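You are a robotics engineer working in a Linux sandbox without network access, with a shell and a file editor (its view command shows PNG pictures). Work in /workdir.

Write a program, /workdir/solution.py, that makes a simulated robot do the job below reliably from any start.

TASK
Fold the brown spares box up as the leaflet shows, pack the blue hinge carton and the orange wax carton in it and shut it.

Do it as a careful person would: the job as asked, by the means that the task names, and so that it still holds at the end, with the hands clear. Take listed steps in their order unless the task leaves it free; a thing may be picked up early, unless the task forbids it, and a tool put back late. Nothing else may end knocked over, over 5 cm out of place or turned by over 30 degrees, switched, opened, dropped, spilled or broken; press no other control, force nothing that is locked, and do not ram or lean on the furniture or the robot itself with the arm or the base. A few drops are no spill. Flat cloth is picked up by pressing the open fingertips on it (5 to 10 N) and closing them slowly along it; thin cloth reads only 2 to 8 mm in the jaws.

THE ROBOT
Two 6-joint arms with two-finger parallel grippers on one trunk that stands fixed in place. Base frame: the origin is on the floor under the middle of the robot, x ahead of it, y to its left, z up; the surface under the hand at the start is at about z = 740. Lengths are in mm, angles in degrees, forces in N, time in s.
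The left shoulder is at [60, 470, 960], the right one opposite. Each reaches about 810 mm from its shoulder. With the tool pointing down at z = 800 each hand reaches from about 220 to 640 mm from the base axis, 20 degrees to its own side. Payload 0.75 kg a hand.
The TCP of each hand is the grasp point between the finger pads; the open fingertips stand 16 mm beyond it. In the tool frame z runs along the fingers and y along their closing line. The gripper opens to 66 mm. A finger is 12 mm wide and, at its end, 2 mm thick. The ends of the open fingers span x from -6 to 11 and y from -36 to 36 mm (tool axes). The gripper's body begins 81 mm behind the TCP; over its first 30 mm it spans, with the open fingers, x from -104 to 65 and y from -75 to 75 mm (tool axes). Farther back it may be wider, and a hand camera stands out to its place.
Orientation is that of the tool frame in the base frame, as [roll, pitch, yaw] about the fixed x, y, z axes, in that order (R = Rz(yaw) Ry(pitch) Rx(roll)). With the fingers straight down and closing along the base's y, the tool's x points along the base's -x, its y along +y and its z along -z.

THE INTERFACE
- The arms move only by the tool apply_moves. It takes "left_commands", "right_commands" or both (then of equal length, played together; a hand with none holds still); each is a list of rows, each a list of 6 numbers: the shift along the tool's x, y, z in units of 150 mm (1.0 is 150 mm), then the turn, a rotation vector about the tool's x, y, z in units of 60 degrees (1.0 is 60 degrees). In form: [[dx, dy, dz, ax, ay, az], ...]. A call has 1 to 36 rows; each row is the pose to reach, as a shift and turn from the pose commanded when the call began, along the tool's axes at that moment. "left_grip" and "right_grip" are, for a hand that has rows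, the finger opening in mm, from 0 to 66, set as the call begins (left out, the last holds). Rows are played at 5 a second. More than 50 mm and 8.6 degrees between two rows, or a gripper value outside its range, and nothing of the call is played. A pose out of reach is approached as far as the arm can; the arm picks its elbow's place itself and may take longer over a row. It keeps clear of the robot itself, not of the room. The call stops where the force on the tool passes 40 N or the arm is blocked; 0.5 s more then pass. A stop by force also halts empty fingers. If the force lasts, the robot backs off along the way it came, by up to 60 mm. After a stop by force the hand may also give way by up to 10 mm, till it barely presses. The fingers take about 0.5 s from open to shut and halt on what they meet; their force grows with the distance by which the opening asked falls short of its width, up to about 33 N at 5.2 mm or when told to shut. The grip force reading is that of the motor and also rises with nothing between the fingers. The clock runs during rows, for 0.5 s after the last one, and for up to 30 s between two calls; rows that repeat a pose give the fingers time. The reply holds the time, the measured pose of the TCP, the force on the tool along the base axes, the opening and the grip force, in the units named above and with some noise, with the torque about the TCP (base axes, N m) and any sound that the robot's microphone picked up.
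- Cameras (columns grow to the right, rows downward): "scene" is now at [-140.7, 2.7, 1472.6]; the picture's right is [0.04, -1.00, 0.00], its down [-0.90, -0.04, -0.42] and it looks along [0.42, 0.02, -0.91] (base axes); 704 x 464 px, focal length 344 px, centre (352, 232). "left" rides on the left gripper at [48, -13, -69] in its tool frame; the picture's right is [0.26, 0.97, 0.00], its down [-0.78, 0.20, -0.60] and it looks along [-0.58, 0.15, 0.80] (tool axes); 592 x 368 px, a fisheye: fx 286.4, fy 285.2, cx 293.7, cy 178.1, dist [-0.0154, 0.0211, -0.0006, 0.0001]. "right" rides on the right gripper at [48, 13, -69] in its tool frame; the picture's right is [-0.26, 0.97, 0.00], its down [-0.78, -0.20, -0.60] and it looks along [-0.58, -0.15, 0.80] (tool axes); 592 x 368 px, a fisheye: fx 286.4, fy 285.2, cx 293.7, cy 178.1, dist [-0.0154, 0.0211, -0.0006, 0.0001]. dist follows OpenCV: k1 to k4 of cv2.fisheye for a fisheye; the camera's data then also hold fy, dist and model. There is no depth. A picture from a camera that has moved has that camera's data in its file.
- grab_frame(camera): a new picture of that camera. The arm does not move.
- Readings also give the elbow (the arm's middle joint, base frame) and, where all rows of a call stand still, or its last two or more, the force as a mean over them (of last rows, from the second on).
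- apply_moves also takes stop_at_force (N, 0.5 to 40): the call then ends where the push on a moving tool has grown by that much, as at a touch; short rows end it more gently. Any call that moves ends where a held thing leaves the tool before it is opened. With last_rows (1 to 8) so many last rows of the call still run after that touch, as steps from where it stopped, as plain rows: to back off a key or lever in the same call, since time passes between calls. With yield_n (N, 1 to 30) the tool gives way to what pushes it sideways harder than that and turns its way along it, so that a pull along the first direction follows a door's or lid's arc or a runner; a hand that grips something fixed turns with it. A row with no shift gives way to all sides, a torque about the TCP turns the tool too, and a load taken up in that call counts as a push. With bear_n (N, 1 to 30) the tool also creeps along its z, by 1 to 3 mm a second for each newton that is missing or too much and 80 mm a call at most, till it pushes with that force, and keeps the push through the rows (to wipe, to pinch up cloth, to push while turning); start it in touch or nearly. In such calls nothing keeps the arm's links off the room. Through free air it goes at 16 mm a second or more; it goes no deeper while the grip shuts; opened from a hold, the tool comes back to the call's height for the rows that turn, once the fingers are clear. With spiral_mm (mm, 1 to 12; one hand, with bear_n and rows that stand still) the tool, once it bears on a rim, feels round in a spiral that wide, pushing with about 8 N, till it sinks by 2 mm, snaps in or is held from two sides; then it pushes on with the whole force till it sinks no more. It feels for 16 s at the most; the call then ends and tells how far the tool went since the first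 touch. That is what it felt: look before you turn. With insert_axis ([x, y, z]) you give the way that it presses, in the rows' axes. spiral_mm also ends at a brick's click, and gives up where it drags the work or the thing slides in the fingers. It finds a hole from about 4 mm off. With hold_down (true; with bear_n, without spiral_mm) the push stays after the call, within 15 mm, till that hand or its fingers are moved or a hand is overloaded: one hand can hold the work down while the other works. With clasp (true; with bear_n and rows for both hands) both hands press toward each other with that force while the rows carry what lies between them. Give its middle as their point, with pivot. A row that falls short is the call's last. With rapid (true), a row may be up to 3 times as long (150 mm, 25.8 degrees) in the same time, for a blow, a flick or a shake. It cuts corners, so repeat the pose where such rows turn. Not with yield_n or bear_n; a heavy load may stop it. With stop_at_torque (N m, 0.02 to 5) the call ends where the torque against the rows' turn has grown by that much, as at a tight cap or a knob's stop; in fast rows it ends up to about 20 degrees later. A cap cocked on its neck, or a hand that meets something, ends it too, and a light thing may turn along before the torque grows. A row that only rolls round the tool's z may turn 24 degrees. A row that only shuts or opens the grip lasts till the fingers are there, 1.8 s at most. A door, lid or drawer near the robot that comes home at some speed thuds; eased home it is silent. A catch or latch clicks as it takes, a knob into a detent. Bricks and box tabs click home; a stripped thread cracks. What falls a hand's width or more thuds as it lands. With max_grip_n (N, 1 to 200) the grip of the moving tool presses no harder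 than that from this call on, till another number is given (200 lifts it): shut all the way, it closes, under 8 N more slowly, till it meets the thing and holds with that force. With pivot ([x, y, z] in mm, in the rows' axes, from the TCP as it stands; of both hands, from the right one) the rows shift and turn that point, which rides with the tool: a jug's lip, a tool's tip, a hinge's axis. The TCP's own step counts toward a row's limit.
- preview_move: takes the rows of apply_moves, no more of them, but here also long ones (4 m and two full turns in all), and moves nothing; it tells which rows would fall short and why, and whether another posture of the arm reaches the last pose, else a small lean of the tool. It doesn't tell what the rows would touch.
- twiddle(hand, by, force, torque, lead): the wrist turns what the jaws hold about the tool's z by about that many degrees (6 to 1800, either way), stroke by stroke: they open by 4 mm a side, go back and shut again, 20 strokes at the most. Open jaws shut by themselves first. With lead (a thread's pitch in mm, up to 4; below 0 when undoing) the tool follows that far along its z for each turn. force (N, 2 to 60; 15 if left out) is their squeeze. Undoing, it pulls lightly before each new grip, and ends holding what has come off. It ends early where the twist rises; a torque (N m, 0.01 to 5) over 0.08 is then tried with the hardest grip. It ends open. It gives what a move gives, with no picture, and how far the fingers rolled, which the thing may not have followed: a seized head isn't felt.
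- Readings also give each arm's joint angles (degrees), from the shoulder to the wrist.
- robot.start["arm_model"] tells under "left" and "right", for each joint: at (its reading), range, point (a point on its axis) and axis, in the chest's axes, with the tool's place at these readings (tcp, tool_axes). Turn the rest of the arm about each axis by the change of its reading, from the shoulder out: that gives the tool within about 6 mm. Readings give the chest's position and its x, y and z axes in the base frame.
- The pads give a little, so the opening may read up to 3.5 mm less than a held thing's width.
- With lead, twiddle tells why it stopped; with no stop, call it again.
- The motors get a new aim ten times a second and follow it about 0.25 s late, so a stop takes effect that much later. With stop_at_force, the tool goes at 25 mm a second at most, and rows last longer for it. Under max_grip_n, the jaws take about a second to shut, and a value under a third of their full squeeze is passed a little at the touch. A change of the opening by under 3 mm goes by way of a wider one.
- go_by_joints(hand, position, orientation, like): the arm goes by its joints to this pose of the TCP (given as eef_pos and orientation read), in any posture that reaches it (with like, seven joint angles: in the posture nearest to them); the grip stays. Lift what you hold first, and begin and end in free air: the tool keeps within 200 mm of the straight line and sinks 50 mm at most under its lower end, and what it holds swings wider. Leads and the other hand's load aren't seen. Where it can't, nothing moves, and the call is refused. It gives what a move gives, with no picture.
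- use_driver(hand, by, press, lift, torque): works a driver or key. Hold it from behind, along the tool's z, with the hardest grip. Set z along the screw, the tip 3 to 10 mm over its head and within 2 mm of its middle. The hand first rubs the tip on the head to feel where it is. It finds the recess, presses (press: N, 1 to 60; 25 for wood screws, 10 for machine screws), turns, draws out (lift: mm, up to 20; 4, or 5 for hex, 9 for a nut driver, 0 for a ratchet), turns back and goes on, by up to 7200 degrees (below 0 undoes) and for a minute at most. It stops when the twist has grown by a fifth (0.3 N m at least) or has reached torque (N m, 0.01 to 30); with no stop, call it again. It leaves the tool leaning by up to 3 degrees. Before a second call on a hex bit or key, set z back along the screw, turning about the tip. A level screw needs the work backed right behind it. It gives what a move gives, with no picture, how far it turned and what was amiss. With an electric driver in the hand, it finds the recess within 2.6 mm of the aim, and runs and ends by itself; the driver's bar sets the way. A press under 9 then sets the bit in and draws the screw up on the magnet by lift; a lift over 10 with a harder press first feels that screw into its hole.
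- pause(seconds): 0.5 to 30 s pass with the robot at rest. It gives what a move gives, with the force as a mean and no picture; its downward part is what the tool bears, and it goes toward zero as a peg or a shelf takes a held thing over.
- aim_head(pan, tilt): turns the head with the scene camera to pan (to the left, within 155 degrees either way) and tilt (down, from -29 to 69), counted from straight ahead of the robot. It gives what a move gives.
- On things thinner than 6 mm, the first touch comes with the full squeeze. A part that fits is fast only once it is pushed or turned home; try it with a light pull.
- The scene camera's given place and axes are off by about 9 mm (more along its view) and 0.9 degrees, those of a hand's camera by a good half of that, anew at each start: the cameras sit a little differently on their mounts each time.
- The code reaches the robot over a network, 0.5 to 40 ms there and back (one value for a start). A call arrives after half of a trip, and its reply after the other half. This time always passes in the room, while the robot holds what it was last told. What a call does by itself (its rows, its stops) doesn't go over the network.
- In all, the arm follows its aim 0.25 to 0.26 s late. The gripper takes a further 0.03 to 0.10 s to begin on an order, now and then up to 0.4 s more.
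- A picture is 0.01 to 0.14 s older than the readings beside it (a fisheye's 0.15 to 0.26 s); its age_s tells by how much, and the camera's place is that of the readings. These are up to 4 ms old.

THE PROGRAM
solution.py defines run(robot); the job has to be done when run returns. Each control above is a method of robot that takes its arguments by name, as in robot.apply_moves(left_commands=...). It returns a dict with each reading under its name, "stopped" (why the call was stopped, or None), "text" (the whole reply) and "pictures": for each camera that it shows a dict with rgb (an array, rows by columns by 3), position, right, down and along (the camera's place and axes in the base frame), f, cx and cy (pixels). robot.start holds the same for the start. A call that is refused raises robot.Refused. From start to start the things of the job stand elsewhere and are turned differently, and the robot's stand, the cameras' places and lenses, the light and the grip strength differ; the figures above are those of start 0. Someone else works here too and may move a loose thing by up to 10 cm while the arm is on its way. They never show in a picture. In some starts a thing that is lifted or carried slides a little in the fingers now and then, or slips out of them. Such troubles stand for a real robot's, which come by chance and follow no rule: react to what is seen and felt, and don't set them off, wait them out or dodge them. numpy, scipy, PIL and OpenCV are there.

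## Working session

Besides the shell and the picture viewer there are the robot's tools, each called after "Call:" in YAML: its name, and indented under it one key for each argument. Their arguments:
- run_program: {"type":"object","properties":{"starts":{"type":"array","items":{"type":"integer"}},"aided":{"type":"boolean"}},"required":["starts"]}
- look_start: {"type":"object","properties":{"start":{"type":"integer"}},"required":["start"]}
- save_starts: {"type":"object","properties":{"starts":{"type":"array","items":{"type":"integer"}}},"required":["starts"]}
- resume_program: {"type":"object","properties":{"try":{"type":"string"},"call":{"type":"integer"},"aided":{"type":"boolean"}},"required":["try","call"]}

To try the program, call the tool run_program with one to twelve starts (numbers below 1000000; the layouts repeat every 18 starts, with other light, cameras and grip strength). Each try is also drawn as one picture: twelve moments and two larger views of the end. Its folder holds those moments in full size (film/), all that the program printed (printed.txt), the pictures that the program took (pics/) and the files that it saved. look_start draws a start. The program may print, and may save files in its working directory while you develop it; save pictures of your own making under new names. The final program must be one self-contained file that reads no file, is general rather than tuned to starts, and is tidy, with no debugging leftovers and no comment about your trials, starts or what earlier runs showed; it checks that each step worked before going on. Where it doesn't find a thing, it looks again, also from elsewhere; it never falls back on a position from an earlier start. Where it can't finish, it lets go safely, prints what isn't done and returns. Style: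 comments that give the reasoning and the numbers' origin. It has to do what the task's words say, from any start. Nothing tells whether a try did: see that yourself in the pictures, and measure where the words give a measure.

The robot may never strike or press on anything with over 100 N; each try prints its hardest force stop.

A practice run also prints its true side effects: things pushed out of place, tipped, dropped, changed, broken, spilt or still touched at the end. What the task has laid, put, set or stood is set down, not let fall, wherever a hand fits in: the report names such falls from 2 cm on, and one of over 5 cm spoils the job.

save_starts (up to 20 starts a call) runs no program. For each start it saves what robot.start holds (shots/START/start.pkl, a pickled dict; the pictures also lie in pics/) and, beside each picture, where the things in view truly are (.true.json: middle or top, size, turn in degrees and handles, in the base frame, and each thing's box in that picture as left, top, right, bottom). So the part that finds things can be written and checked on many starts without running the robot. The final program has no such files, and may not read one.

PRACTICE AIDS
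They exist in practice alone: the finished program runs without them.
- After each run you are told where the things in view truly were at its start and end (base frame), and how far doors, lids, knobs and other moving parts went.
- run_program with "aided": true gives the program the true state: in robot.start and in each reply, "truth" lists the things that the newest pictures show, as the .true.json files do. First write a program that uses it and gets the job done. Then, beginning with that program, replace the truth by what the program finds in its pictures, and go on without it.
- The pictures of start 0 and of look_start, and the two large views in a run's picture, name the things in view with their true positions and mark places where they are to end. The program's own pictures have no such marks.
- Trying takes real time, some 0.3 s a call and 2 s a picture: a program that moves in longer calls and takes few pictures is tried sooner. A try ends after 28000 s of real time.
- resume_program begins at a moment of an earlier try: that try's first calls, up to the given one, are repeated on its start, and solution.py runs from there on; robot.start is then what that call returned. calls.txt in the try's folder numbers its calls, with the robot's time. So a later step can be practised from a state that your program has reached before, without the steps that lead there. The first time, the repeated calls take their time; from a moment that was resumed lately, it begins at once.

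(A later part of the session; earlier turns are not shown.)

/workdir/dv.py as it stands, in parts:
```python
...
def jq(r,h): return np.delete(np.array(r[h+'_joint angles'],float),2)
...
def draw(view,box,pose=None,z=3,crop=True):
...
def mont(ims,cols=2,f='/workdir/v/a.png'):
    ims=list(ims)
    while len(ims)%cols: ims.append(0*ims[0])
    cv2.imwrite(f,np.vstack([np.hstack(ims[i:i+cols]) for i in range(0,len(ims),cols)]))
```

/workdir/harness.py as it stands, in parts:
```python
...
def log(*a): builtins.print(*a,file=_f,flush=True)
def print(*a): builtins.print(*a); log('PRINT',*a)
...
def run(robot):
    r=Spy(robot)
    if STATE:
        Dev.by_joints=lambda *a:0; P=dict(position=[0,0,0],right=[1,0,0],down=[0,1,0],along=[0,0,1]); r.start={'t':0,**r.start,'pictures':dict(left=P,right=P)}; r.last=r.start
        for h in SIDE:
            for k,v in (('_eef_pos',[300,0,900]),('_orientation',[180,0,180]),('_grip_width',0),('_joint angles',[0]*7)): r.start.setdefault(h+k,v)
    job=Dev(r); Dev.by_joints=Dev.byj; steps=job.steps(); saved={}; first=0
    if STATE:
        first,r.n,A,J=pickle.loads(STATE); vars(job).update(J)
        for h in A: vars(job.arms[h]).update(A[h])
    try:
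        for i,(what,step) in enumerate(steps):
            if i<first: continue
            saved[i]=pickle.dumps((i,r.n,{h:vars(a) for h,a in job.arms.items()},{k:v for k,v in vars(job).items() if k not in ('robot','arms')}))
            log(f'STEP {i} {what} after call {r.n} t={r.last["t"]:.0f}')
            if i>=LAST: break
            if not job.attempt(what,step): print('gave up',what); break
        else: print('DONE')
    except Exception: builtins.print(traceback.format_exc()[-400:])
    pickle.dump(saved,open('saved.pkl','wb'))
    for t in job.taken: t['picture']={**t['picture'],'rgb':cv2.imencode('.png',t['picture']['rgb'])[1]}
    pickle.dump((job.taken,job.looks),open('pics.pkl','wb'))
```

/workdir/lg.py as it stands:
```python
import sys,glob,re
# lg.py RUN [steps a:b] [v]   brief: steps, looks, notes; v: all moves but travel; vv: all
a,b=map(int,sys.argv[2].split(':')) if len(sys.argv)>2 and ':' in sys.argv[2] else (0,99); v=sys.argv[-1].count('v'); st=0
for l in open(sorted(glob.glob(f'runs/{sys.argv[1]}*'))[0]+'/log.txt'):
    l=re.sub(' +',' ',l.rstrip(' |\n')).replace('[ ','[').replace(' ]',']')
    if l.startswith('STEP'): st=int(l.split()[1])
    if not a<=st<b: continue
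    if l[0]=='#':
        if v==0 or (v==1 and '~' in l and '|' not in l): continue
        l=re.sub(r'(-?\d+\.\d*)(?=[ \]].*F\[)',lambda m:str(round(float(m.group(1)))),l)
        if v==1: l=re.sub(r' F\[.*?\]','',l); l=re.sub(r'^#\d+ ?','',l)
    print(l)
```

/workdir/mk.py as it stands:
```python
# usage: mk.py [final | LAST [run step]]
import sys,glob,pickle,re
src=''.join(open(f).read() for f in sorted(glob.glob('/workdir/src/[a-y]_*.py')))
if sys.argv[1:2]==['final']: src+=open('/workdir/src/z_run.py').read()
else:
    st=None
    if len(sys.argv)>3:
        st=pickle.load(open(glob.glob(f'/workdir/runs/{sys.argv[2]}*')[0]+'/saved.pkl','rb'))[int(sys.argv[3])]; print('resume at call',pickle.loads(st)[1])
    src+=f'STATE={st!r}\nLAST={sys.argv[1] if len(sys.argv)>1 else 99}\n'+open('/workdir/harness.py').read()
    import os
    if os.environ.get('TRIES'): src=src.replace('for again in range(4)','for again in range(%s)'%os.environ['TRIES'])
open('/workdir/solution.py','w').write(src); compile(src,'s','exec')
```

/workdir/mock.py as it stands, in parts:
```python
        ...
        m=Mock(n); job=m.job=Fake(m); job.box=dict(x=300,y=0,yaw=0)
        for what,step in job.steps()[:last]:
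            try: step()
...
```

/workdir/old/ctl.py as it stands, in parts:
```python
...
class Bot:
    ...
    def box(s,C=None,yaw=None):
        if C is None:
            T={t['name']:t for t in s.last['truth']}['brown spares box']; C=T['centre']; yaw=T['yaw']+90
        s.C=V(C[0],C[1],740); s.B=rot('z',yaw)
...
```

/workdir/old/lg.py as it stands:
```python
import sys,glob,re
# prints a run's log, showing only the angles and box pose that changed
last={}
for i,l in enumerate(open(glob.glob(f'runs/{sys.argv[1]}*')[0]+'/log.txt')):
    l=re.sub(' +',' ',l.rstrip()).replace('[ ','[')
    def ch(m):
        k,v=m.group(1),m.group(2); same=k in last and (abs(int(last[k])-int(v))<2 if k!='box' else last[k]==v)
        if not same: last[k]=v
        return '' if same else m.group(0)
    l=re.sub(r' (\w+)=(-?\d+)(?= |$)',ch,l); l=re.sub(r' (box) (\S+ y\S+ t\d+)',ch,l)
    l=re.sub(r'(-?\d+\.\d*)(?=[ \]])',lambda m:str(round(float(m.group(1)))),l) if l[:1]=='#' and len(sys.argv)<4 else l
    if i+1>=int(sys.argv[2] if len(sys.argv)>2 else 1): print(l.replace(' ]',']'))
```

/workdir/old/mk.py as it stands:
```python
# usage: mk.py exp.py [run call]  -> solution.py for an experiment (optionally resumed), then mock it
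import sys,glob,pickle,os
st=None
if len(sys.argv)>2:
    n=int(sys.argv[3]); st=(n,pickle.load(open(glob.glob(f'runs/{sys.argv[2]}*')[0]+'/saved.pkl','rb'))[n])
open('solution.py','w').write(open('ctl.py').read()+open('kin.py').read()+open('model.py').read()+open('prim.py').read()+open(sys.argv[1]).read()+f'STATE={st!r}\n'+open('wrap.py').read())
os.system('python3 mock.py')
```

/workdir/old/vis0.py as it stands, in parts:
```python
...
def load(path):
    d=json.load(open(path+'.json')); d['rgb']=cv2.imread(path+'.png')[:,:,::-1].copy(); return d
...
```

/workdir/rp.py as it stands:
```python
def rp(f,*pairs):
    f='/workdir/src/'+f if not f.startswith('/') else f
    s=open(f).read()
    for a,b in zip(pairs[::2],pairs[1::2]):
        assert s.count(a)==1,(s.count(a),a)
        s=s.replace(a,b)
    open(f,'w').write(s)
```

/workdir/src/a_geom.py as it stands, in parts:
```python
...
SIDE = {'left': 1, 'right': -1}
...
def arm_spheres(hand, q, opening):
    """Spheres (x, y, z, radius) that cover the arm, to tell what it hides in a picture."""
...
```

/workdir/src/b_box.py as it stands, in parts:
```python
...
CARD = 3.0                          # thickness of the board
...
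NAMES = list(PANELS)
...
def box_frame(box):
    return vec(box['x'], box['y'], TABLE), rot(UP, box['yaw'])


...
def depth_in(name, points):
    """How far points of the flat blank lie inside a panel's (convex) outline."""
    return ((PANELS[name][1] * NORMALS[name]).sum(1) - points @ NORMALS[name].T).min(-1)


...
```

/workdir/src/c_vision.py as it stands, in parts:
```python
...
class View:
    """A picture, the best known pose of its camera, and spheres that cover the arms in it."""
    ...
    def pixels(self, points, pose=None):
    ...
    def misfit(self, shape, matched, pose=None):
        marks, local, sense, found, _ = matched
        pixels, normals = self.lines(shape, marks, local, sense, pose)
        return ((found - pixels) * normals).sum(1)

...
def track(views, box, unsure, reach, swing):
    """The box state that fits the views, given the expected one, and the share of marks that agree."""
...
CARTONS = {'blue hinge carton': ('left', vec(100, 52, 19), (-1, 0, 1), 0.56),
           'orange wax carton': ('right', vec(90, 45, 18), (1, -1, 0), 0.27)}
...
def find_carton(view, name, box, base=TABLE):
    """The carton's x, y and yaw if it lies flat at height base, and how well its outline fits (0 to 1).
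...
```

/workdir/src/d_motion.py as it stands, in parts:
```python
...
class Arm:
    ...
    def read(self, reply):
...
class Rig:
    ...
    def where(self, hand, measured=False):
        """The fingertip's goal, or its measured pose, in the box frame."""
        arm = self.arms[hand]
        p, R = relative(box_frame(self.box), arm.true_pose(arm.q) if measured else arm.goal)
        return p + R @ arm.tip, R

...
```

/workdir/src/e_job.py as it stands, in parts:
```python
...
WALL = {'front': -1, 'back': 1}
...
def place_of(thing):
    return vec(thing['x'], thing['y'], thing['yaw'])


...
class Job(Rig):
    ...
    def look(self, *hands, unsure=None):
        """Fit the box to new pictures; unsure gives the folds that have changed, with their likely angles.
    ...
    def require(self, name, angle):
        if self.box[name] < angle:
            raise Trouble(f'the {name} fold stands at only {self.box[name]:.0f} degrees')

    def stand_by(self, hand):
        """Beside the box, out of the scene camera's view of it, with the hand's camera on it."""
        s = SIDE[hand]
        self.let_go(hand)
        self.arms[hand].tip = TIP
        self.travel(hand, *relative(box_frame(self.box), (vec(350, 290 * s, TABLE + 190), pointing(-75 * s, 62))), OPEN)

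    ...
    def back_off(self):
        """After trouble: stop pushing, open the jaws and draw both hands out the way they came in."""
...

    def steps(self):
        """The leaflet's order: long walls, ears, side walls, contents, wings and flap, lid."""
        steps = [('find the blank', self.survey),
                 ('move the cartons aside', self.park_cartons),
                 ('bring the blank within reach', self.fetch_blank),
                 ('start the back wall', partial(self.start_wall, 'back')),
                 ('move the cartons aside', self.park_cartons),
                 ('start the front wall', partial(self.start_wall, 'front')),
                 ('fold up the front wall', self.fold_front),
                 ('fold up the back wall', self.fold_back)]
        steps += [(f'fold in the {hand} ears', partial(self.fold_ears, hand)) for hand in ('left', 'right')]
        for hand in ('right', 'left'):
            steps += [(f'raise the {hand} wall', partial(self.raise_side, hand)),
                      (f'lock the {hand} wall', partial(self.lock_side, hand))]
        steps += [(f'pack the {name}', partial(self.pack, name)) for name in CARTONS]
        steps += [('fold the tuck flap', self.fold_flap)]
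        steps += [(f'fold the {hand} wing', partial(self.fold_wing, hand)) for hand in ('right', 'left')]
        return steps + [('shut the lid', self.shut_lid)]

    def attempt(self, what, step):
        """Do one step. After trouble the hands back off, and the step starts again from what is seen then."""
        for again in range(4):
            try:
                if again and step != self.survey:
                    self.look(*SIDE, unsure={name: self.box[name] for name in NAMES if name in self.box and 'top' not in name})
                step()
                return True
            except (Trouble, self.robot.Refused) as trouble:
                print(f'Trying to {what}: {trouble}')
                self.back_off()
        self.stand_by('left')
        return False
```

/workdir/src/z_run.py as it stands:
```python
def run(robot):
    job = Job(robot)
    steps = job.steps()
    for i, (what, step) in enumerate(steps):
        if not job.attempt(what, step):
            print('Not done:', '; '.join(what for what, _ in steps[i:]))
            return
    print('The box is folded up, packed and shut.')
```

```bash
cd /workdir && python3 - <<'E'
from rp import rp
rp('c_vision.py',
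"""            return np.concatenate([view.misfit(shape, matched, pose) for view, matched, pose
                                   in zip(views, matches, poses)] + [0.5 * x / spread])

        x = least_squares(residuals, x, loss='cauchy', f_scale=span / 4, x_scale=spread, max_nfev=12).x
""","""            misfits = np.concatenate([view.misfit(shape, matched, pose)
                                      for view, matched, pose in zip(views, matches, poses)])
            return np.r_[np.sign(misfits) * np.sqrt(np.log1p((4 * misfits / span) ** 2)), x / spread]

        x = least_squares(residuals, x, x_scale=spread, max_nfev=12, ftol=1e-4).x
""",
"""    keys = ['x', 'y', 'yaw'] + [name for name in NAMES if name in box]
""","""    # The long walls and the lid keep creeping by a few degrees; all else rests or is locked.
    keys = ['x', 'y', 'yaw'] + [name for name in NAMES if name in unsure or name in box.keys() & {'front', 'back', 'lid'}]
""")
rp('e_job.py',
"""        self.look(hand, unsure={outer: 90})
        self.require(outer, 84)
""","""        self.look(hand, unsure={outer: 90})
        self.require(outer, 78)
        self.box[outer] = 90
""",
"self.box[top] = 40","self.box[top] = 35","unsure={outer: 51, inner: 18}","unsure={outer: 48, inner: 14}",
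"'left back ear': -30, 'right back ear': -30","'left back ear': -33, 'right back ear': -33")
E
cat >> dv.py <<'E'
def loadrun(run):
    taken,looks=pickle.load(open(glob.glob(f'/workdir/runs/{run}*')[0]+'/pics.pkl','rb'))
    def mkview(i):
        t=taken[i]; v=View({**t['picture'],'rgb':cv2.imdecode(t['picture']['rgb'],1)},t['pose'],np.zeros((0,4))); v.middles,v.radii=t['middles'],t['radii']; return v
    return taken,looks,mkview
def ab(k): return k if ' ' not in k else ''.join(w[0] for w in k.split())
E
cat > replay.py <<'E'
# replay.py RUN [look numbers to draw]
exec(open('/workdir/dv.py').read())
taken,looks,mkview=loadrun(sys.argv[1]); show=list(map(int,sys.argv[2:])); ims=[]
for i,L in enumerate(looks):
    if show and i not in show: continue
    a,b=L['views']; b=min([b]+[j for j in range(a+1,b) if taken[j]['cam']=='scene']); views=[mkview(j) for j in range(a,b)]; T=L['truth']
    exp={**L['before'],**({k:round(T[k]/3)*3 for k in L['before'] if k in NAMES and k in T} if not os.environ.get('RAW') else {}),**L['unsure']}
    t=time.time(); box,share=track(views,exp,list(L['unsure']),24,6)
    print(i,'%.1fs %.2f'%(time.time()-t,share),place_of(box)-place_of(T) if 'x' in T else place_of(box),*[f"{ab(n)}={box.get(n,0):.0f}/{T.get(n,999):.0f}" for n in NAMES[1:] if n in L['unsure'] or abs(box.get(n,0)-T.get(n,box.get(n,0)))>3])
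    if show: ims+=[cv2.resize(draw(v,box),(592,368),interpolation=cv2.INTER_AREA) for v in views]
if ims: mont(ims)
E
python3 replay.py 055; TRIES=1 python3 mk.py 99 055 14
```

```text
0 2.1s 0.80 [ 0.7 -6.  -0.7] back=93/93 lid=0/0 lfe=0/-29 lbe=-38/-38 rfe=0/-29 rbe=-37/-38 rw=4/1
1 0.5s 0.75 [ 0.4 -5.6 -1.3] lfe=0/-29 lbe=0/-38 rfe=0/-29 rbe=0/-38
2 0.9s 0.79 [-1.5 -7.4 -1.3] lfe=-28/-29 lbe=-36/-38 rfe=0/-29 rbe=0/-38
3 1.0s 0.78 [-0.8 -7.6 -1. ] front=87/90 lfe=75/82 lbe=78/81 rfe=0/-29 rbe=0/-38
4 0.4s 0.77 [-0.8 -7.3 -1. ] lfe=0/82 lbe=0/81 rfe=0/-29 rbe=0/-38
5 1.1s 0.76 [-0.3 -6.7 -1.3] lfe=0/82 lbe=0/81 rfe=-27/-29 rbe=-39/-38
6 1.0s 0.76 [-0.2 -7.1 -1.2] lfe=0/82 lbe=0/80 rfe=77/81 rbe=79/79
7 0.5s 0.71 [ 0.1 -6.5 -1.3] lfe=0/82 lbe=0/80 rfe=0/81 rbe=0/79
8 0.9s 0.55 [ 0.6 -6.6 -1.2] lfe=0/82 lbe=0/80 rfe=0/87 rbe=0/81 ro=47/46 rt=0/34 ri=18/12
9 0.7s 0.61 [-0.4 -6.7 -1.5] front=87/90 lfe=0/82 lbe=0/80 rfe=0/90 rbe=0/90 ro=90/90 rt=0/82 ri=0/97
10 0.4s 0.76 [-1.9 -8.4 -0.7] lfe=0/82 lbe=0/80 rfe=0/90 rbe=0/90 ro=0/90 rt=0/82 ri=0/97
11 0.5s 0.64 [-0.8 -7.4 -1.3] lfe=0/82 lbe=0/80 rfe=0/90 rbe=0/90 ro=0/90 rt=0/82 ri=0/97
12 0.9s 0.56 [-0.6 -6.1 -1.7] lfe=0/86 lbe=0/83 lo=40/46 lt=0/35 li=18/13 rfe=0/90 rbe=0/90 ro=0/90 rt=0/82 ri=0/97
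13 0.8s 0.52 [-1.2 -7.8 -1.2] front=86/90 lfe=0/90 lbe=0/90 lo=89/90 lt=0/82 li=0/97 rfe=0/90 rbe=0/90 ro=0/90 rt=0/82 ri=0/97
resume at call 323
```

```bash
cd /workdir && python3 - <<'E'
from rp import rp
rp('c_vision.py',
"        return {key: box[key] + change for key, change in zip(keys, x)}, [view.pose for view in views]",
"        return {**box, **{key: box[key] + change for key, change in zip(keys, x)}}, [view.pose for view in views]")
E
python3 replay.py 055; python3 replay.py 055 3 13 >/dev/null
cat >> mk.py <<'E'
E
python3 - <<'E'
import pickle
f='/workdir/runs/055_start0/saved.pkl'; S=pickle.load(open(f,'rb')); i,n,A,J=pickle.loads(S[14])
for h in ('left','right'): J['box'].update({h+' outer':90,h+' top':84,h+' inner':96,h+' front ear':90,h+' back ear':90})
J['box']['right wing']=1
S[14]=pickle.dumps((i,n,A,J)); pickle.dump(S,open(f,'wb'))
E
TRIES=1 python3 mk.py 99 055 14
```

```text
0 2.0s 0.82 [ 1.  -5.4 -0.9] back=93/93 lid=0/0 lbe=-37/-38 rbe=-37/-38 rw=3/1
1 0.4s 0.85 [ 0.3 -5.5 -1.3]
2 0.9s 0.83 [-1.6 -7.3 -1.3] lfe=-28/-29 lbe=-36/-38
3 0.9s 0.81 [-1.  -7.5 -1.1] front=87/90 lfe=75/82 lbe=78/81
4 0.4s 0.86 [-0.8 -6.7 -1.3]
5 1.0s 0.77 [-0.3 -6.8 -1.2] rfe=-27/-29 rbe=-39/-38
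6 0.9s 0.79 [-0.3 -7.1 -1.1] rfe=77/81 rbe=79/79
7 0.4s 0.77 [ 0.6 -6.5 -1.3]
8 0.8s 0.66 [ 0.1 -6.7 -1.1] ro=46/46 ri=12/12
9 0.6s 0.69 [-0.9 -7.5 -1.2] ro=90/90
10 0.4s 0.87 [-1.7 -7.5 -1.1]
11 0.5s 0.81 [-0.9 -6.9 -1.3]
12 0.8s 0.63 [-1.1 -6.5 -1.4] lo=45/46 li=12/13
13 0.6s 0.65 [-1.4 -7.7 -1.3] lo=88/90
resume at call 323
```

View /workdir/v/a.png

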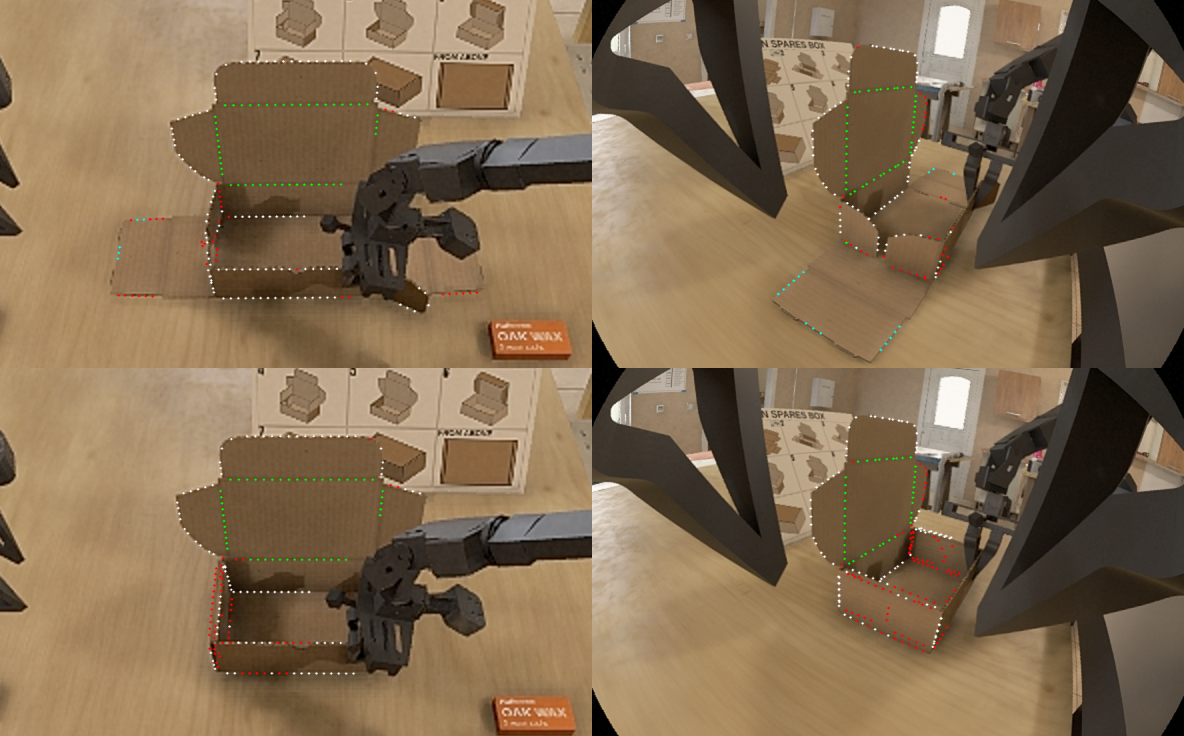

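Call:
resume_program:
  try: "055_start0"
  call: 323
  aided: true

```text
start 0: the program ran to its end; ended at 675 s after 47 calls; force stops 0; side effects: none; picture: runs/056_start0/film.png
truly, at the start (base frame, mm): brown spares box middle [314.0, 32.0, 741.0], turned -121.0 degrees; blue hinge carton middle [344.0, 340.0, 749.0], turned -114.0 degrees; brown spares box inside top [318.0, 30.0, 743.0], turned -121.0 degrees; orange wax carton middle [314.0, -330.0, 749.0], turned 132.0 degrees; brown spares box left wall top middle [404.0, 182.0, 741.0], turned to 0.0 degrees (shut 90.0, open 0.0); brown spares box left front ear middle [300.0, 197.0, 741.0], turned to -0.0 degrees (shut 90.0, open 0.0); brown spares box left outer wall middle [386.0, 152.0, 741.0], turned to 0.0 degrees (shut 90.0, open 0.0); brown spares box left inner wall middle [422.0, 211.0, 741.0], turned to 0.0 degrees (shut 90.0, open 0.0); brown spares box right outer wall middle [242.0, -88.0, 741.0], turned to 0.0 degrees (shut 90.0, open 0.0); brown spares box right wall top middle [224.0, -118.0, 741.0], turned to 0.0 degrees (shut 90.0, open 0.0); brown spares box right back ear middle [328.0, -134.0, 741.0], turned to 0.0 degrees (shut 90.0, open 0.0); brown spares box right inner wall middle [207.0, -148.0, 741.0], turned to 0.0 degrees (shut 90.0, open 0.0); brown spares box left back ear middle [466.0, 98.0, 741.0], turned to 0.0 degrees (shut 90.0, open 0.0); brown spares box front wall middle [230.0, 82.0, 741.0], turned to 0.0 degrees (shut 90.0, open 0.0); brown spares box right front ear middle [162.0, -34.0, 741.0], turned to -0.0 degrees (shut 90.0, open 0.0); brown spares box right lid wing middle [420.0, -172.0, 741.0], turned to 0.0 degrees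 (shut 90.0, open 0.0)
truly, at the end (base frame, mm): brown spares box middle [429.0, 6.0, 741.0], turned -90.0 degrees; blue hinge carton middle [436.0, 42.0, 752.0], turned -179.0 degrees; brown spares box inside top [433.0, 6.0, 743.0], turned -90.0 degrees; orange wax carton middle [302.0, -190.0, 749.0], turned -91.0 degrees; brown spares box right lid wing middle [504.0, -115.0, 871.0], turned to 1.1 degrees (shut 90.0, open 0.0); brown spares box right wall top middle [429.0, -100.0, 805.0], turned to 82.1 degrees (shut 90.0, open 0.0); brown spares box left lid wing middle [505.0, 126.0, 871.0], turned to 0.0 degrees (shut 90.0, open 0.0); brown spares box left wall top middle [430.0, 111.0, 805.0], turned to 82.4 degrees (shut 90.0, open 0.0); brown spares box right front ear middle [393.0, -99.0, 772.0], turned to 89.6 degrees (shut 90.0, open 0.0); brown spares box right outer wall middle [429.0, -103.0, 773.0], turned to 89.6 degrees (shut 90.0, open 0.0); brown spares box left outer wall middle [430.0, 114.0, 773.0], turned to 89.6 degrees (shut 90.0, open 0.0); brown spares box right inner wall middle [429.0, -96.0, 774.0], turned to 97.2 degrees (shut 90.0, open 0.0); brown spares box left inner wall middle [430.0, 107.0, 774.0], turned to 96.9 degrees (shut 90.0, open 0.0); brown spares box right back ear middle [468.0, -100.0, 774.0], turned to 89.6 degrees (shut 90.0, open 0.0); brown spares box left back ear middle [468.0, 111.0, 774.0], turned to 89.6 degrees (shut 90.0, open 0.0); brown spares box tuck flap middle [511.0, 5.0, 962.0], turned to -0.0 degrees (shut 90.0, open 0.0)
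truly, parts that move: brown spares box left wall top turns from 90 (shut) to 0 (open) degrees: 0 at the start, -0.9 to 99 on the way, 82.4 at the end; brown spares box left front ear turns from 90 (shut) to 0 (open) degrees: -0 at the start, -29 to 147.8 on the way, 89.6 at the end; brown spares box left outer wall turns from 90 (shut) to 0 (open) degrees: 0 at the start, -3.1 to 90.4 on the way, 89.6 at the end; brown spares box left inner wall turns from 90 (shut) to 0 (open) degrees: 0 at the start, 0 to 109.3 on the way, 96.9 at the end; brown spares box right outer wall turns from 90 (shut) to 0 (open) degrees: 0 at the start, -2.8 to 90.4 on the way, 89.6 at the end; brown spares box right wall top turns from 90 (shut) to 0 (open) degrees: 0 at the start, -0.8 to 98.8 on the way, 82.1 at the end; brown spares box right back ear turns from 90 (shut) to 0 (open) degrees: 0 at the start, -68.5 to 142.6 on the way, 89.6 at the end; brown spares box right inner wall turns from 90 (shut) to 0 (open) degrees: 0 at the start, 0 to 110.1 on the way, 97.2 at the end
Trying to pack the orange wax carton: the orange wax carton is not in the jaws
gave up pack the orange wax carton
```

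```bash
cd /workdir; python3 lg.py 056 v | cut -c1-150
```

```text
STEP 14 pack the blue hinge carton after call 323 t=598
~stand_by:5 L[-82 291 189] e[0 0 -1] w65.9 | x=429 y=6 rfe=90 front=90 ri=97 ro=90 rt=82 rbe=90 back=86 lfe=90 li=97 lt=82
let_go:6 R[-66 -61 23] e[1 0 -1] w2.0
let_go:7 R[-102 -88 99] e[0 3 0] w29.6
~stand_by:5 R[-72 -289 189] e[1 0 -1] w65.9 | lo=90 lbe=90
CARTON blue 0 [327.3 436.6 88.5] ([319.0, 440.0, 749.0], 91.0, 0) ['0.93']
CARTON blue 1 None ([319.0, 440.0, 749.0], 91.0, 0) ['0.00']
CARTON blue 2 [328.4 438.3 89.4] ([319.0, 440.0, 749.0], 91.0, 0) ['0.94']
pick:12 L[-106 440 5] e[0 1 0] w65.9
pick:13 L[-107 440 4] e[-1 1 -1] w51.5
pick:15 L[-109 439 17] e[-3 0 -2] w51.5
LOOK0 #340 [428. -1.2 -1.3] err [-1.4 -6.8 -1.]
carry:5 L[-31 186 18] e[-1 1 -1] w51.5
pack:14 L[1 37 75] e[0 2 -3] w51.5
pack:16 L[4 37 9] e[2 2 2] w51.5
pack:17 L[3 37 7] e[2 2 -1] w59.3
pack:18 L[-24 36 109] e[0 1 2] w59.3
pack:19 L[-59 150 191] e[1 0 1] w65.9
CARTON blue 5 [435.6 35.3 0.3] ([436.0, 42.0, 752.0], -179.0, 0) ['0.98']
CARTON blue 5 [437.7 35.2 -0.2] ([436.0, 42.0, 752.0], -179.0, 0) ['0.94']
STEP 15 pack the orange wax carton after call 351 t=648
CARTON oran 6 [288.1 -282. 89.9] ([294.0, -277.0, 749.0], -90.0, 0) ['0.97']
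CARTON oran 7 [288.8 -280.1 88.2] ([294.0, -277.0, 749.0], -90.0, 0) ['0.96']
pick:12 R[-133 -282 5] e[0 0 0] w65.9
pick:13 R[-134 -281 3] e[-1 1 -2] w34.3
pick:15 R[-134 -282 18] e[-1 0 -2] w30.0
PRINT Trying to pack the orange wax carton: the orange wax carton is not in the jaws
BYJ 361 left back_off
back_off:10 L[-86 290 189] e[0 0 0] w65.9
back_off:13 L[-86 289 207] e[-1 0 -2] w65.9
BYJ 365 right back_off
back_off:10 R[-134 -282 18] e[1 1 0] w46.0
back_off:13 R[-135 -283 129] e[0 0 -1] w46.0
PRINT gave up pack the orange wax carton
```

```bash
cd /workdir && python3 - <<'E'
from rp import rp
rp('b_box.py',
'''        """Whether a panel lies between the eye and each point, more than 7 mm in front of it."""''',
'''        """Whether a panel lies between the eye and each point; where panels meet, the doubt is for the point."""''',
"""            hidden |= ((t < 1) & (t * np.linalg.norm(ray, axis=1) > 7) & (np.abs(local[:, 2] - CARD / 2) > 2)
                       & (depth_in(name, local + t[:, None] * ray) > -2))
""","""            margin = np.where(t * np.linalg.norm(ray, axis=1) > 7, -2, 4)
            hidden |= ((0 < t) & (t < 1) & (np.abs(local[:, 2] - CARD / 2) > 0.55 * CARD)
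                       & (depth_in(name, local + t[:, None] * ray) > margin))
""")
rp('c_vision.py',
"""    near_box = visible & (np.linalg.norm(points - box_frame(box)[0], axis=-1) < 350)
    if not near_box.any():
        return None, 0
""","""    if not visible.any():
        return None, 0
    distance = np.linalg.norm(points - box_frame(box)[0], axis=-1)
    near_box = visible & (distance <= np.median(distance[visible]))       # mostly table and board
""")
E
python3 replay.py 055 | cut -c1-14 | tr '\n' ' '; cat > t.py <<'E'
exec(open('dv.py').read())
taken,looks,mk=loadrun('056')
for i in (0,1,2): print(find_carton(mk(i),'blue hinge carton',taken[i]['box']))
E
python3 t.py; TRIES=2 python3 mk.py 99 056 15
```

```text
0 2.2s 0.82 [  1 0.5s 0.85 [  2 1.0s 0.83 [- 3 1.0s 0.81 [- 4 0.4s 0.86 [- 5 1.0s 0.77 [- 6 1.0s 0.79 [- 7 0.4s 0.77 [  8 0.8s 0.66 [  9 0.6s 0.66 [- 10 0.4s 0.87 [ 11 0.6s 0.82 [ 12 0.9s 0.66 [ 13 0.6s 0.69 [ ({'x': np.float64(327.2846470007055), 'y': np.float64(436.61069628871644), 'yaw': np.float64(88.52042604945862)}, np.float64(0.9331823329558324))
({'x': np.float64(326.70656986081565), 'y': np.float64(434.0949191010724), 'yaw': np.float64(90.39468545191284)}, np.float64(0.95))
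({'x': np.float64(328.3802458618087), 'y': np.float64(438.3331391713029), 'yaw': np.float64(89.35501320653725)}, np.float64(0.9444119368051492))
resume at call 351
```

Call:
resume_program:
  try: "056_start0"
  call: 351
  aided: true

```text
start 0: the program ran to its end; ended at 706 s after 36 calls; force stops 0; side effects: none; picture: runs/057_start0/film.png
truly, at the start (base frame, mm): brown spares box middle [314.0, 32.0, 741.0], turned -121.0 degrees; blue hinge carton middle [344.0, 340.0, 749.0], turned -114.0 degrees; brown spares box inside top [318.0, 30.0, 743.0], turned -121.0 degrees; orange wax carton middle [314.0, -330.0, 749.0], turned 132.0 degrees; brown spares box left wall top middle [404.0, 182.0, 741.0], turned to 0.0 degrees (shut 90.0, open 0.0); brown spares box left front ear middle [300.0, 197.0, 741.0], turned to -0.0 degrees (shut 90.0, open 0.0); brown spares box left outer wall middle [386.0, 152.0, 741.0], turned to 0.0 degrees (shut 90.0, open 0.0); brown spares box left inner wall middle [422.0, 211.0, 741.0], turned to 0.0 degrees (shut 90.0, open 0.0); brown spares box right outer wall middle [242.0, -88.0, 741.0], turned to 0.0 degrees (shut 90.0, open 0.0); brown spares box right wall top middle [224.0, -118.0, 741.0], turned to 0.0 degrees (shut 90.0, open 0.0); brown spares box right back ear middle [328.0, -134.0, 741.0], turned to 0.0 degrees (shut 90.0, open 0.0); brown spares box right inner wall middle [207.0, -148.0, 741.0], turned to 0.0 degrees (shut 90.0, open 0.0); brown spares box left back ear middle [466.0, 98.0, 741.0], turned to 0.0 degrees (shut 90.0, open 0.0); brown spares box front wall middle [230.0, 82.0, 741.0], turned to 0.0 degrees (shut 90.0, open 0.0); brown spares box right front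 ear middle [162.0, -34.0, 741.0], turned to -0.0 degrees (shut 90.0, open 0.0); brown spares box right lid wing middle [420.0, -172.0, 741.0], turned to 0.0 degrees (shut 90.0, open 0.0)
truly, at the end (base frame, mm): brown spares box middle [429.0, 6.0, 741.0], turned -90.0 degrees; blue hinge carton middle [436.0, 42.0, 752.0], turned -179.0 degrees; brown spares box inside top [433.0, 6.0, 743.0], turned -90.0 degrees; orange wax carton middle [302.0, -190.0, 749.0], turned -91.0 degrees; brown spares box right lid wing middle [504.0, -115.0, 871.0], turned to 1.1 degrees (shut 90.0, open 0.0); brown spares box right wall top middle [429.0, -100.0, 805.0], turned to 82.1 degrees (shut 90.0, open 0.0); brown spares box left lid wing middle [505.0, 126.0, 871.0], turned to 0.0 degrees (shut 90.0, open 0.0); brown spares box left wall top middle [430.0, 111.0, 805.0], turned to 82.4 degrees (shut 90.0, open 0.0); brown spares box right outer wall middle [429.0, -103.0, 773.0], turned to 89.6 degrees (shut 90.0, open 0.0); brown spares box left outer wall middle [430.0, 114.0, 773.0], turned to 89.6 degrees (shut 90.0, open 0.0); brown spares box right inner wall middle [429.0, -96.0, 774.0], turned to 97.2 degrees (shut 90.0, open 0.0); brown spares box left inner wall middle [430.0, 107.0, 774.0], turned to 96.9 degrees (shut 90.0, open 0.0); brown spares box right back ear middle [468.0, -100.0, 774.0], turned to 89.6 degrees (shut 90.0, open 0.0); brown spares box left back ear middle [468.0, 111.0, 774.0], turned to 89.6 degrees (shut 90.0, open 0.0); brown spares box tuck flap middle [511.0, 5.0, 962.0], turned to -0.0 degrees (shut 90.0, open 0.0); brown spares box lid middle [505.0, 5.0, 869.0], turned to 0.1 degrees (shut 90.0, open 0.0)
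truly, parts that move: brown spares box left wall top turns from 90 (shut) to 0 (open) degrees: 0 at the start, 0 to 82.4 on the way, 82.4 at the end; brown spares box left front ear turns from 90 (shut) to 0 (open) degrees: -0 at the start, -0 to -0 on the way, -0 at the end; brown spares box left outer wall turns from 90 (shut) to 0 (open) degrees: 0 at the start, 0 to 89.6 on the way, 89.6 at the end; brown spares box left inner wall turns from 90 (shut) to 0 (open) degrees: 0 at the start, 0 to 96.9 on the way, 96.9 at the end; brown spares box right outer wall turns from 90 (shut) to 0 (open) degrees: 0 at the start, 0 to 89.6 on the way, 89.6 at the end; brown spares box right wall top turns from 90 (shut) to 0 (open) degrees: 0 at the start, 0 to 82.1 on the way, 82.1 at the end; brown spares box right back ear turns from 90 (shut) to 0 (open) degrees: 0 at the start, 0 to 89.6 on the way, 89.6 at the end; brown spares box right inner wall turns from 90 (shut) to 0 (open) degrees: 0 at the start, 0 to 97.2 on the way, 97.2 at the end
Trying to pack the orange wax carton: the orange wax carton is not in the jaws
Trying to pack the orange wax carton: the box is not to be seen
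gave up pack the orange wax carton
```

```bash
cd /workdir; python3 lg.py 057 v | cut -c1-150
```

```text
STEP 15 pack the orange wax carton after call 351 t=648
CARTON oran 0 [288.3 -281.9 90.1] ([294.0, -277.0, 749.0], -90.0, 0) ['0.97']
~pick:6 R[-132 -283 95] e[2 1 0] w65.9 | x=429 y=6 rt=82 lt=82 ro=90 lo=90 ri=97 li=97 rbe=90 front=90
CARTON oran 1 [289.1 -281. 87.9] ([294.0, -277.0, 749.0], -90.0, 0) ['0.98']
pick:12 R[-133 -282 4] e[0 0 -1] w65.9
pick:13 R[-132 -282 4] e[0 1 -1] w34.3
pick:15 R[-133 -283 18] e[0 0 -1] w30.0
PRINT Trying to pack the orange wax carton: the orange wax carton is not in the jaws
BYJ 361 left back_off
back_off:10 L[-86 290 189] e[0 0 0] w65.9
back_off:13 L[-87 289 208] e[-1 0 -2] w65.9
BYJ 365 right back_off
back_off:10 R[-134 -283 18] e[0 0 0] w46.0
back_off:13 R[-133 -284 129] e[0 -1 -1] w46.0
LOOK0 #377 [428. -1.2 -1.3] err [-1.3 -6.9 -1.] front=87/90 back=85/999 lid=1/0 lfe=90/999 lbe=90/90 lo=90/90 li=96/97 rfe=90/999 rbe=90/90 ro=90/90 r
PRINT Trying to pack the orange wax carton: the box is not to be seen
BYJ 378 left back_off
back_off:10 L[-86 289 188] e[0 0 0] w65.9 | lbe=90
back_off:13 L[-87 289 206] e[-1 0 -2] w65.9
BYJ 382 right back_off
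back_off:10 R[-69 -289 194] e[0 0 0] w65.9
back_off:13 R[-70 -290 212] e[-1 -1 -2] w65.9
PRINT gave up pack the orange wax carton
```

```bash
cd /workdir && python3 - <<'E'
from rp import rp
s=open('src/e_job.py').read()
a=s.index("    def steps(self):")
s=s[:a]+'''    def steps(self):
        """The leaflet's order. Each step comes with the folds that it may leave at any angle if it fails."""
        steps = [('find the blank', self.survey, []),
                 ('move the cartons aside', self.park_cartons, []),
                 ('bring the blank within reach', self.fetch_blank, ['left back ear']),
                 ('start the back wall', partial(self.start_wall, 'back'), ['back', 'right back ear']),
                 ('move the cartons aside', self.park_cartons, []),
                 ('start the front wall', partial(self.start_wall, 'front'), ['front', 'right front ear']),
                 ('fold up the front wall', self.fold_front, ['front']),
                 ('fold up the back wall', self.fold_back, ['back'])]
        for hand in ('left', 'right'):
            steps += [(f'fold in the {hand} ears', partial(self.fold_ears, hand), [f'{hand} {wall} ear' for wall in WALL])]
        for hand in ('right', 'left'):
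            folds = [f'{hand} outer', f'{hand} inner']
            steps += [(f'raise the {hand} wall', partial(self.raise_side, hand), folds),
                      (f'lock the {hand} wall', partial(self.lock_side, hand), folds)]
        steps += [(f'pack the {name}', partial(self.pack, name), []) for name in CARTONS]
        steps += [('fold the tuck flap', self.fold_flap, ['flap'])]
        steps += [(f'fold the {hand} wing', partial(self.fold_wing, hand), [f'{hand} wing']) for hand in ('right', 'left')]
        return steps + [('shut the lid', self.shut_lid, ['lid', 'flap'])]

    def attempt(self, what, step, folds):
        """Do one step. After trouble the hands back off, and the step starts again from what is seen then."""
        for again in range(4):
            try:
                if again and step != self.survey:
                    self.look(*SIDE, unsure={name: self.box.get(name, 0) for name in folds})
                step()
                return True
            except (Trouble, self.robot.Refused) as trouble:
                print(f'Trying to {what}: {trouble}')
                self.back_off()
        self.stand_by('left')
        return False

'''
open('src/e_job.py','w').write(s)
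rp('z_run.py',"for i, (what, step) in enumerate(steps):\n        if not job.attempt(what, step):","for i, step in enumerate(steps):\n        if not job.attempt(*step):","for what, _ in","for what, *_ in")
rp('/workdir/harness.py',"(what,step) in enumerate","(what,step,folds) in enumerate","attempt(what,step)","attempt(what,step,folds)")
rp('/workdir/mock.py',"for what,step in","for what,step,_ in")
E
TRIES=2 python3 mk.py 99 056 15
```

```text
resume at call 351
```

Call:
resume_program:
  try: "056_start0"
  call: 351
  aided: true

```text
start 0: the program ran to its end; ended at 741 s after 65 calls; force stops 0; side effects: none; picture: runs/058_start0/film.png
truly, at the start (base frame, mm): brown spares box middle [314.0, 32.0, 741.0], turned -121.0 degrees; blue hinge carton middle [344.0, 340.0, 749.0], turned -114.0 degrees; brown spares box inside top [318.0, 30.0, 743.0], turned -121.0 degrees; orange wax carton middle [314.0, -330.0, 749.0], turned 132.0 degrees; brown spares box left wall top middle [404.0, 182.0, 741.0], turned to 0.0 degrees (shut 90.0, open 0.0); brown spares box left front ear middle [300.0, 197.0, 741.0], turned to -0.0 degrees (shut 90.0, open 0.0); brown spares box left outer wall middle [386.0, 152.0, 741.0], turned to 0.0 degrees (shut 90.0, open 0.0); brown spares box left inner wall middle [422.0, 211.0, 741.0], turned to 0.0 degrees (shut 90.0, open 0.0); brown spares box right outer wall middle [242.0, -88.0, 741.0], turned to 0.0 degrees (shut 90.0, open 0.0); brown spares box right wall top middle [224.0, -118.0, 741.0], turned to 0.0 degrees (shut 90.0, open 0.0); brown spares box right back ear middle [328.0, -134.0, 741.0], turned to 0.0 degrees (shut 90.0, open 0.0); brown spares box right inner wall middle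 [207.0, -148.0, 741.0], turned to 0.0 degrees (shut 90.0, open 0.0); brown spares box left back ear middle [466.0, 98.0, 741.0], turned to 0.0 degrees (shut 90.0, open 0.0); brown spares box front wall middle [230.0, 82.0, 741.0], turned to 0.0 degrees (shut 90.0, open 0.0); brown spares box right front ear middle [162.0, -34.0, 741.0], turned to -0.0 degrees (shut 90.0, open 0.0); brown spares box right lid wing middle [420.0, -172.0, 741.0], turned to 0.0 degrees (shut 90.0, open 0.0)
truly, at the end (base frame, mm): brown spares box middle [429.0, 6.0, 741.0], turned -90.0 degrees; blue hinge carton middle [436.0, 42.0, 752.0], turned -179.0 degrees; brown spares box inside top [433.0, 6.0, 743.0], turned -90.0 degrees; orange wax carton middle [434.0, -33.0, 752.0], turned 179.0 degrees; brown spares box right lid wing middle [504.0, -115.0, 871.0], turned to 1.1 degrees (shut 90.0, open 0.0); brown spares box right wall top middle [429.0, -100.0, 805.0], turned to 82.1 degrees (shut 90.0, open 0.0); brown spares box left lid wing middle [505.0, 126.0, 871.0], turned to 0.0 degrees (shut 90.0, open 0.0); brown spares box left wall top middle [430.0, 111.0, 805.0], turned to 82.4 degrees (shut 90.0, open 0.0); brown spares box right outer wall middle [429.0, -103.0, 773.0], turned to 89.6 degrees (shut 90.0, open 0.0); brown spares box left outer wall middle [430.0, 114.0, 773.0], turned to 89.6 degrees (shut 90.0, open 0.0); brown spares box right inner wall middle [429.0, -96.0, 774.0], turned to 97.2 degrees (shut 90.0, open 0.0); brown spares box left inner wall middle [430.0, 107.0, 774.0], turned to 96.9 degrees (shut 90.0, open 0.0); brown spares box right back ear middle [468.0, -100.0, 774.0], turned to 89.6 degrees (shut 90.0, open 0.0); brown spares box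 left back ear middle [468.0, 111.0, 774.0], turned to 89.6 degrees (shut 90.0, open 0.0); brown spares box tuck flap middle [511.0, 5.0, 962.0], turned to -0.0 degrees (shut 90.0, open 0.0); brown spares box lid middle [505.0, 5.0, 869.0], turned to 0.1 degrees (shut 90.0, open 0.0)
truly, parts that move: brown spares box left wall top turns from 90 (shut) to 0 (open) degrees: 0 at the start, 0 to 82.4 on the way, 82.4 at the end; brown spares box left front ear turns from 90 (shut) to 0 (open) degrees: -0 at the start, -0 to 89.6 on the way, 89.6 at the end; brown spares box left outer wall turns from 90 (shut) to 0 (open) degrees: 0 at the start, 0 to 89.6 on the way, 89.6 at the end; brown spares box left inner wall turns from 90 (shut) to 0 (open) degrees: 0 at the start, 0 to 96.9 on the way, 96.9 at the end; brown spares box right outer wall turns from 90 (shut) to 0 (open) degrees: 0 at the start, 0 to 89.6 on the way, 89.6 at the end; brown spares box right wall top turns from 90 (shut) to 0 (open) degrees: 0 at the start, 0 to 82.1 on the way, 82.1 at the end; brown spares box right back ear turns from 90 (shut) to 0 (open) degrees: 0 at the start, 0 to 89.6 on the way, 89.6 at the end; brown spares box right inner wall turns from 90 (shut) to 0 (open) degrees: 0 at the start, 0 to 97.2 on the way, 97.2 at the end
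Trying to pack the orange wax carton: the orange wax carton is not in the jaws
Trying to pack the orange wax carton: the orange wax carton does not lie flat in the box
gave up pack the orange wax carton
```

```bash
cd /workdir; python3 lg.py 058 15:16 | cut -c1-150;  python3 lg.py 058 16:99 v | cut -c1-150
```

```text
STEP 15 pack the orange wax carton after call 351 t=648
CARTON oran 0 [287.8 -282. 90.1] ([294.0, -277.0, 749.0], -90.0, 0) ['0.97']
CARTON oran 1 [290. -278.1 90.4] ([294.0, -277.0, 749.0], -90.0, 0) ['0.97']
PRINT Trying to pack the orange wax carton: the orange wax carton is not in the jaws
BYJ 361 left back_off
BYJ 365 right back_off
LOOK0 #373 [428.9 -1.9 -1.1] err [-0.5 -7.5 -0.9]
CARTON oran 5 [297.4 -193.8 89.8] ([302.0, -190.0, 749.0], -91.0, 0) ['0.97']
CARTON oran 6 [297.8 -195.2 89.9] ([302.0, -190.0, 749.0], -91.0, 0) ['0.98']
CARTON oran 7 [292.2 -290. 90.] ([297.0, -285.0, 749.0], -90.0, 0) ['0.97']
LOOK1 #395 [428.4 -1.1 -1.4] err [-1. -6.7 -1.1]
CARTON oran 10 [432.2 -39. -0.8] ([434.0, -33.0, 752.0], 179.0, 0) ['0.94']
CARTON oran 10 [493.2 -479.4 0.8] ([434.0, -33.0, 752.0], 179.0, 0) ['0.89']
PRINT Trying to pack the orange wax carton: the orange wax carton does not lie flat in the box
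BYJ 407 left back_off
BYJ 411 right back_off
PRINT gave up pack the orange wax carton
```

```bash
cd /workdir && cat > t.py <<'E'
exec(open('dv.py').read())
taken,looks,mk=loadrun('058'); ims=[]
for i in (9,10):
    v=mk(i); im=v.picture['rgb'][:,:,::-1].copy()
    for P in ((493,-479,761),(432,-39,761),(410,-52,761)):
        c=v.pixels(np.array([P],float))[0]; print(i,P,v.rgb[int(np.clip(c[1],0,v.size[1]-1)),int(np.clip(c[0],0,v.size[0]-1))]); cv2.circle(im,tuple((c/v.scale).astype(int).tolist()),3,(255,0,0),1)
    ims.append(im[60:428,100:692] if i==10 else im[::-1,::-1])
mont(ims)
E
python3 t.py
```

```text
9 (493, -479, 761) [118  95  61]
9 (432, -39, 761) [145  73  32]
9 (410, -52, 761) [135  66  31]
10 (493, -479, 761) [67 37 23]
10 (432, -39, 761) [153  68  22]
10 (410, -52, 761) [161  70  22]
```

View /workdir/v/a.png

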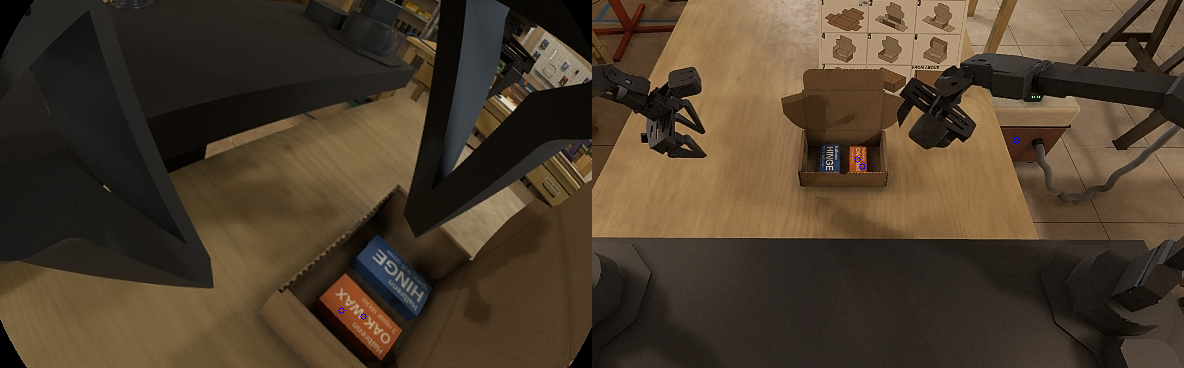

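```bash
cd /workdir && cat > t.py <<'E'
exec(open('dv.py').read())
R={k:[] for k in CARTONS}
for n in range(38):
    s=pickle.load(open(f'shots/{n}/start.pkl','rb'))
    sp=np.vstack([arm_spheres(h,jq(s,h),66) for h in SIDE])
    for c in ('scene','left','right'):
        T={t['name']:t for t in json.load(open(f'shots/{n}/pics/000_{c}.true.json'))['things']}; p=s['pictures'][c]
        v=View.__new__(View); 
        for k in CARTONS:
            if k not in T or 'brown spares box' not in T: continue
            l,t,r,b=map(int,T[k]['box']); 
            if (r-l)*(b-t)<500: continue
            L=np.log(p['rgb']+5.); w=np.array(CARTONS[k][2]); l2,t2,r2,b2=map(int,T['brown spares box']['box'])
            ref=np.median(L[max(t2-20,0):b2,max(l2-80,0):r2+80].reshape(-1,3),0); P=L[max(t,0):b,max(l,0):r].reshape(-1,3)-ref; col=P@w; m=col>CARTONS[k][3]
            if m.mean()>.25: R[k].append((n,c[0],np.percentile(col[m],80)/CARTONS[k][3],np.median(P[m][:,0 if k[0]=='o' else 2])))
for k in R: a=np.array([r[2:] for r in R[k]]); print(k,len(a),np.percentile(a,[0,10,50,90,100],0).T.round(2).tolist(),sorted(R[k],key=lambda r:r[2])[:2])
E
python3 t.py 2>&1 | tail -5; python3 -c "
import json; print(json.load(open('/workdir/shots/0/pics/000_scene.true.json'))['things'][1])"
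```

```text
Traceback (most recent call last):
  File "/workdir/t.py", line 11, in <module>
    l,t,r,b=map(int,T[k]['box']);
                    ~~~~^^^^^^^
KeyError: 'box'
{'name': 'blue hinge carton', 'centre': [344.0, 340.0, 749.0], 'size': [100.0, 52.0, 19.0], 'yaw': -114.0, 'tilt': 0, 'foot_top_z': [740.0, 759.0], 'box': [203, 162, 250, 197]}
```

```bash
cd /workdir && sed -i "s/\['things'\]}; p=/['things'] if 'box' in t}; p=/" t.py && python3 t.py 2>&1 | tail -5
```

```text
blue hinge carton 99 [[1.17, 2.01, 2.23, 2.39, 2.52], [-2.86, 0.31, 0.49, 0.57, 0.7]] [(8, 'r', np.float64(1.1677258346547568), np.float64(-2.747270914255491)), (15, 'r', np.float64(1.2377628224284722), np.float64(-2.7850112422383386))]
orange wax carton 80 [[1.54, 1.68, 1.77, 1.93, 2.23], [-0.15, 0.09, 0.18, 0.24, 0.3]] [(10, 'r', np.float64(1.5390712117584833), np.float64(0.3011050927839216)), (33, 'r', np.float64(1.579047011591555), np.float64(0.24070987503210883))]
```

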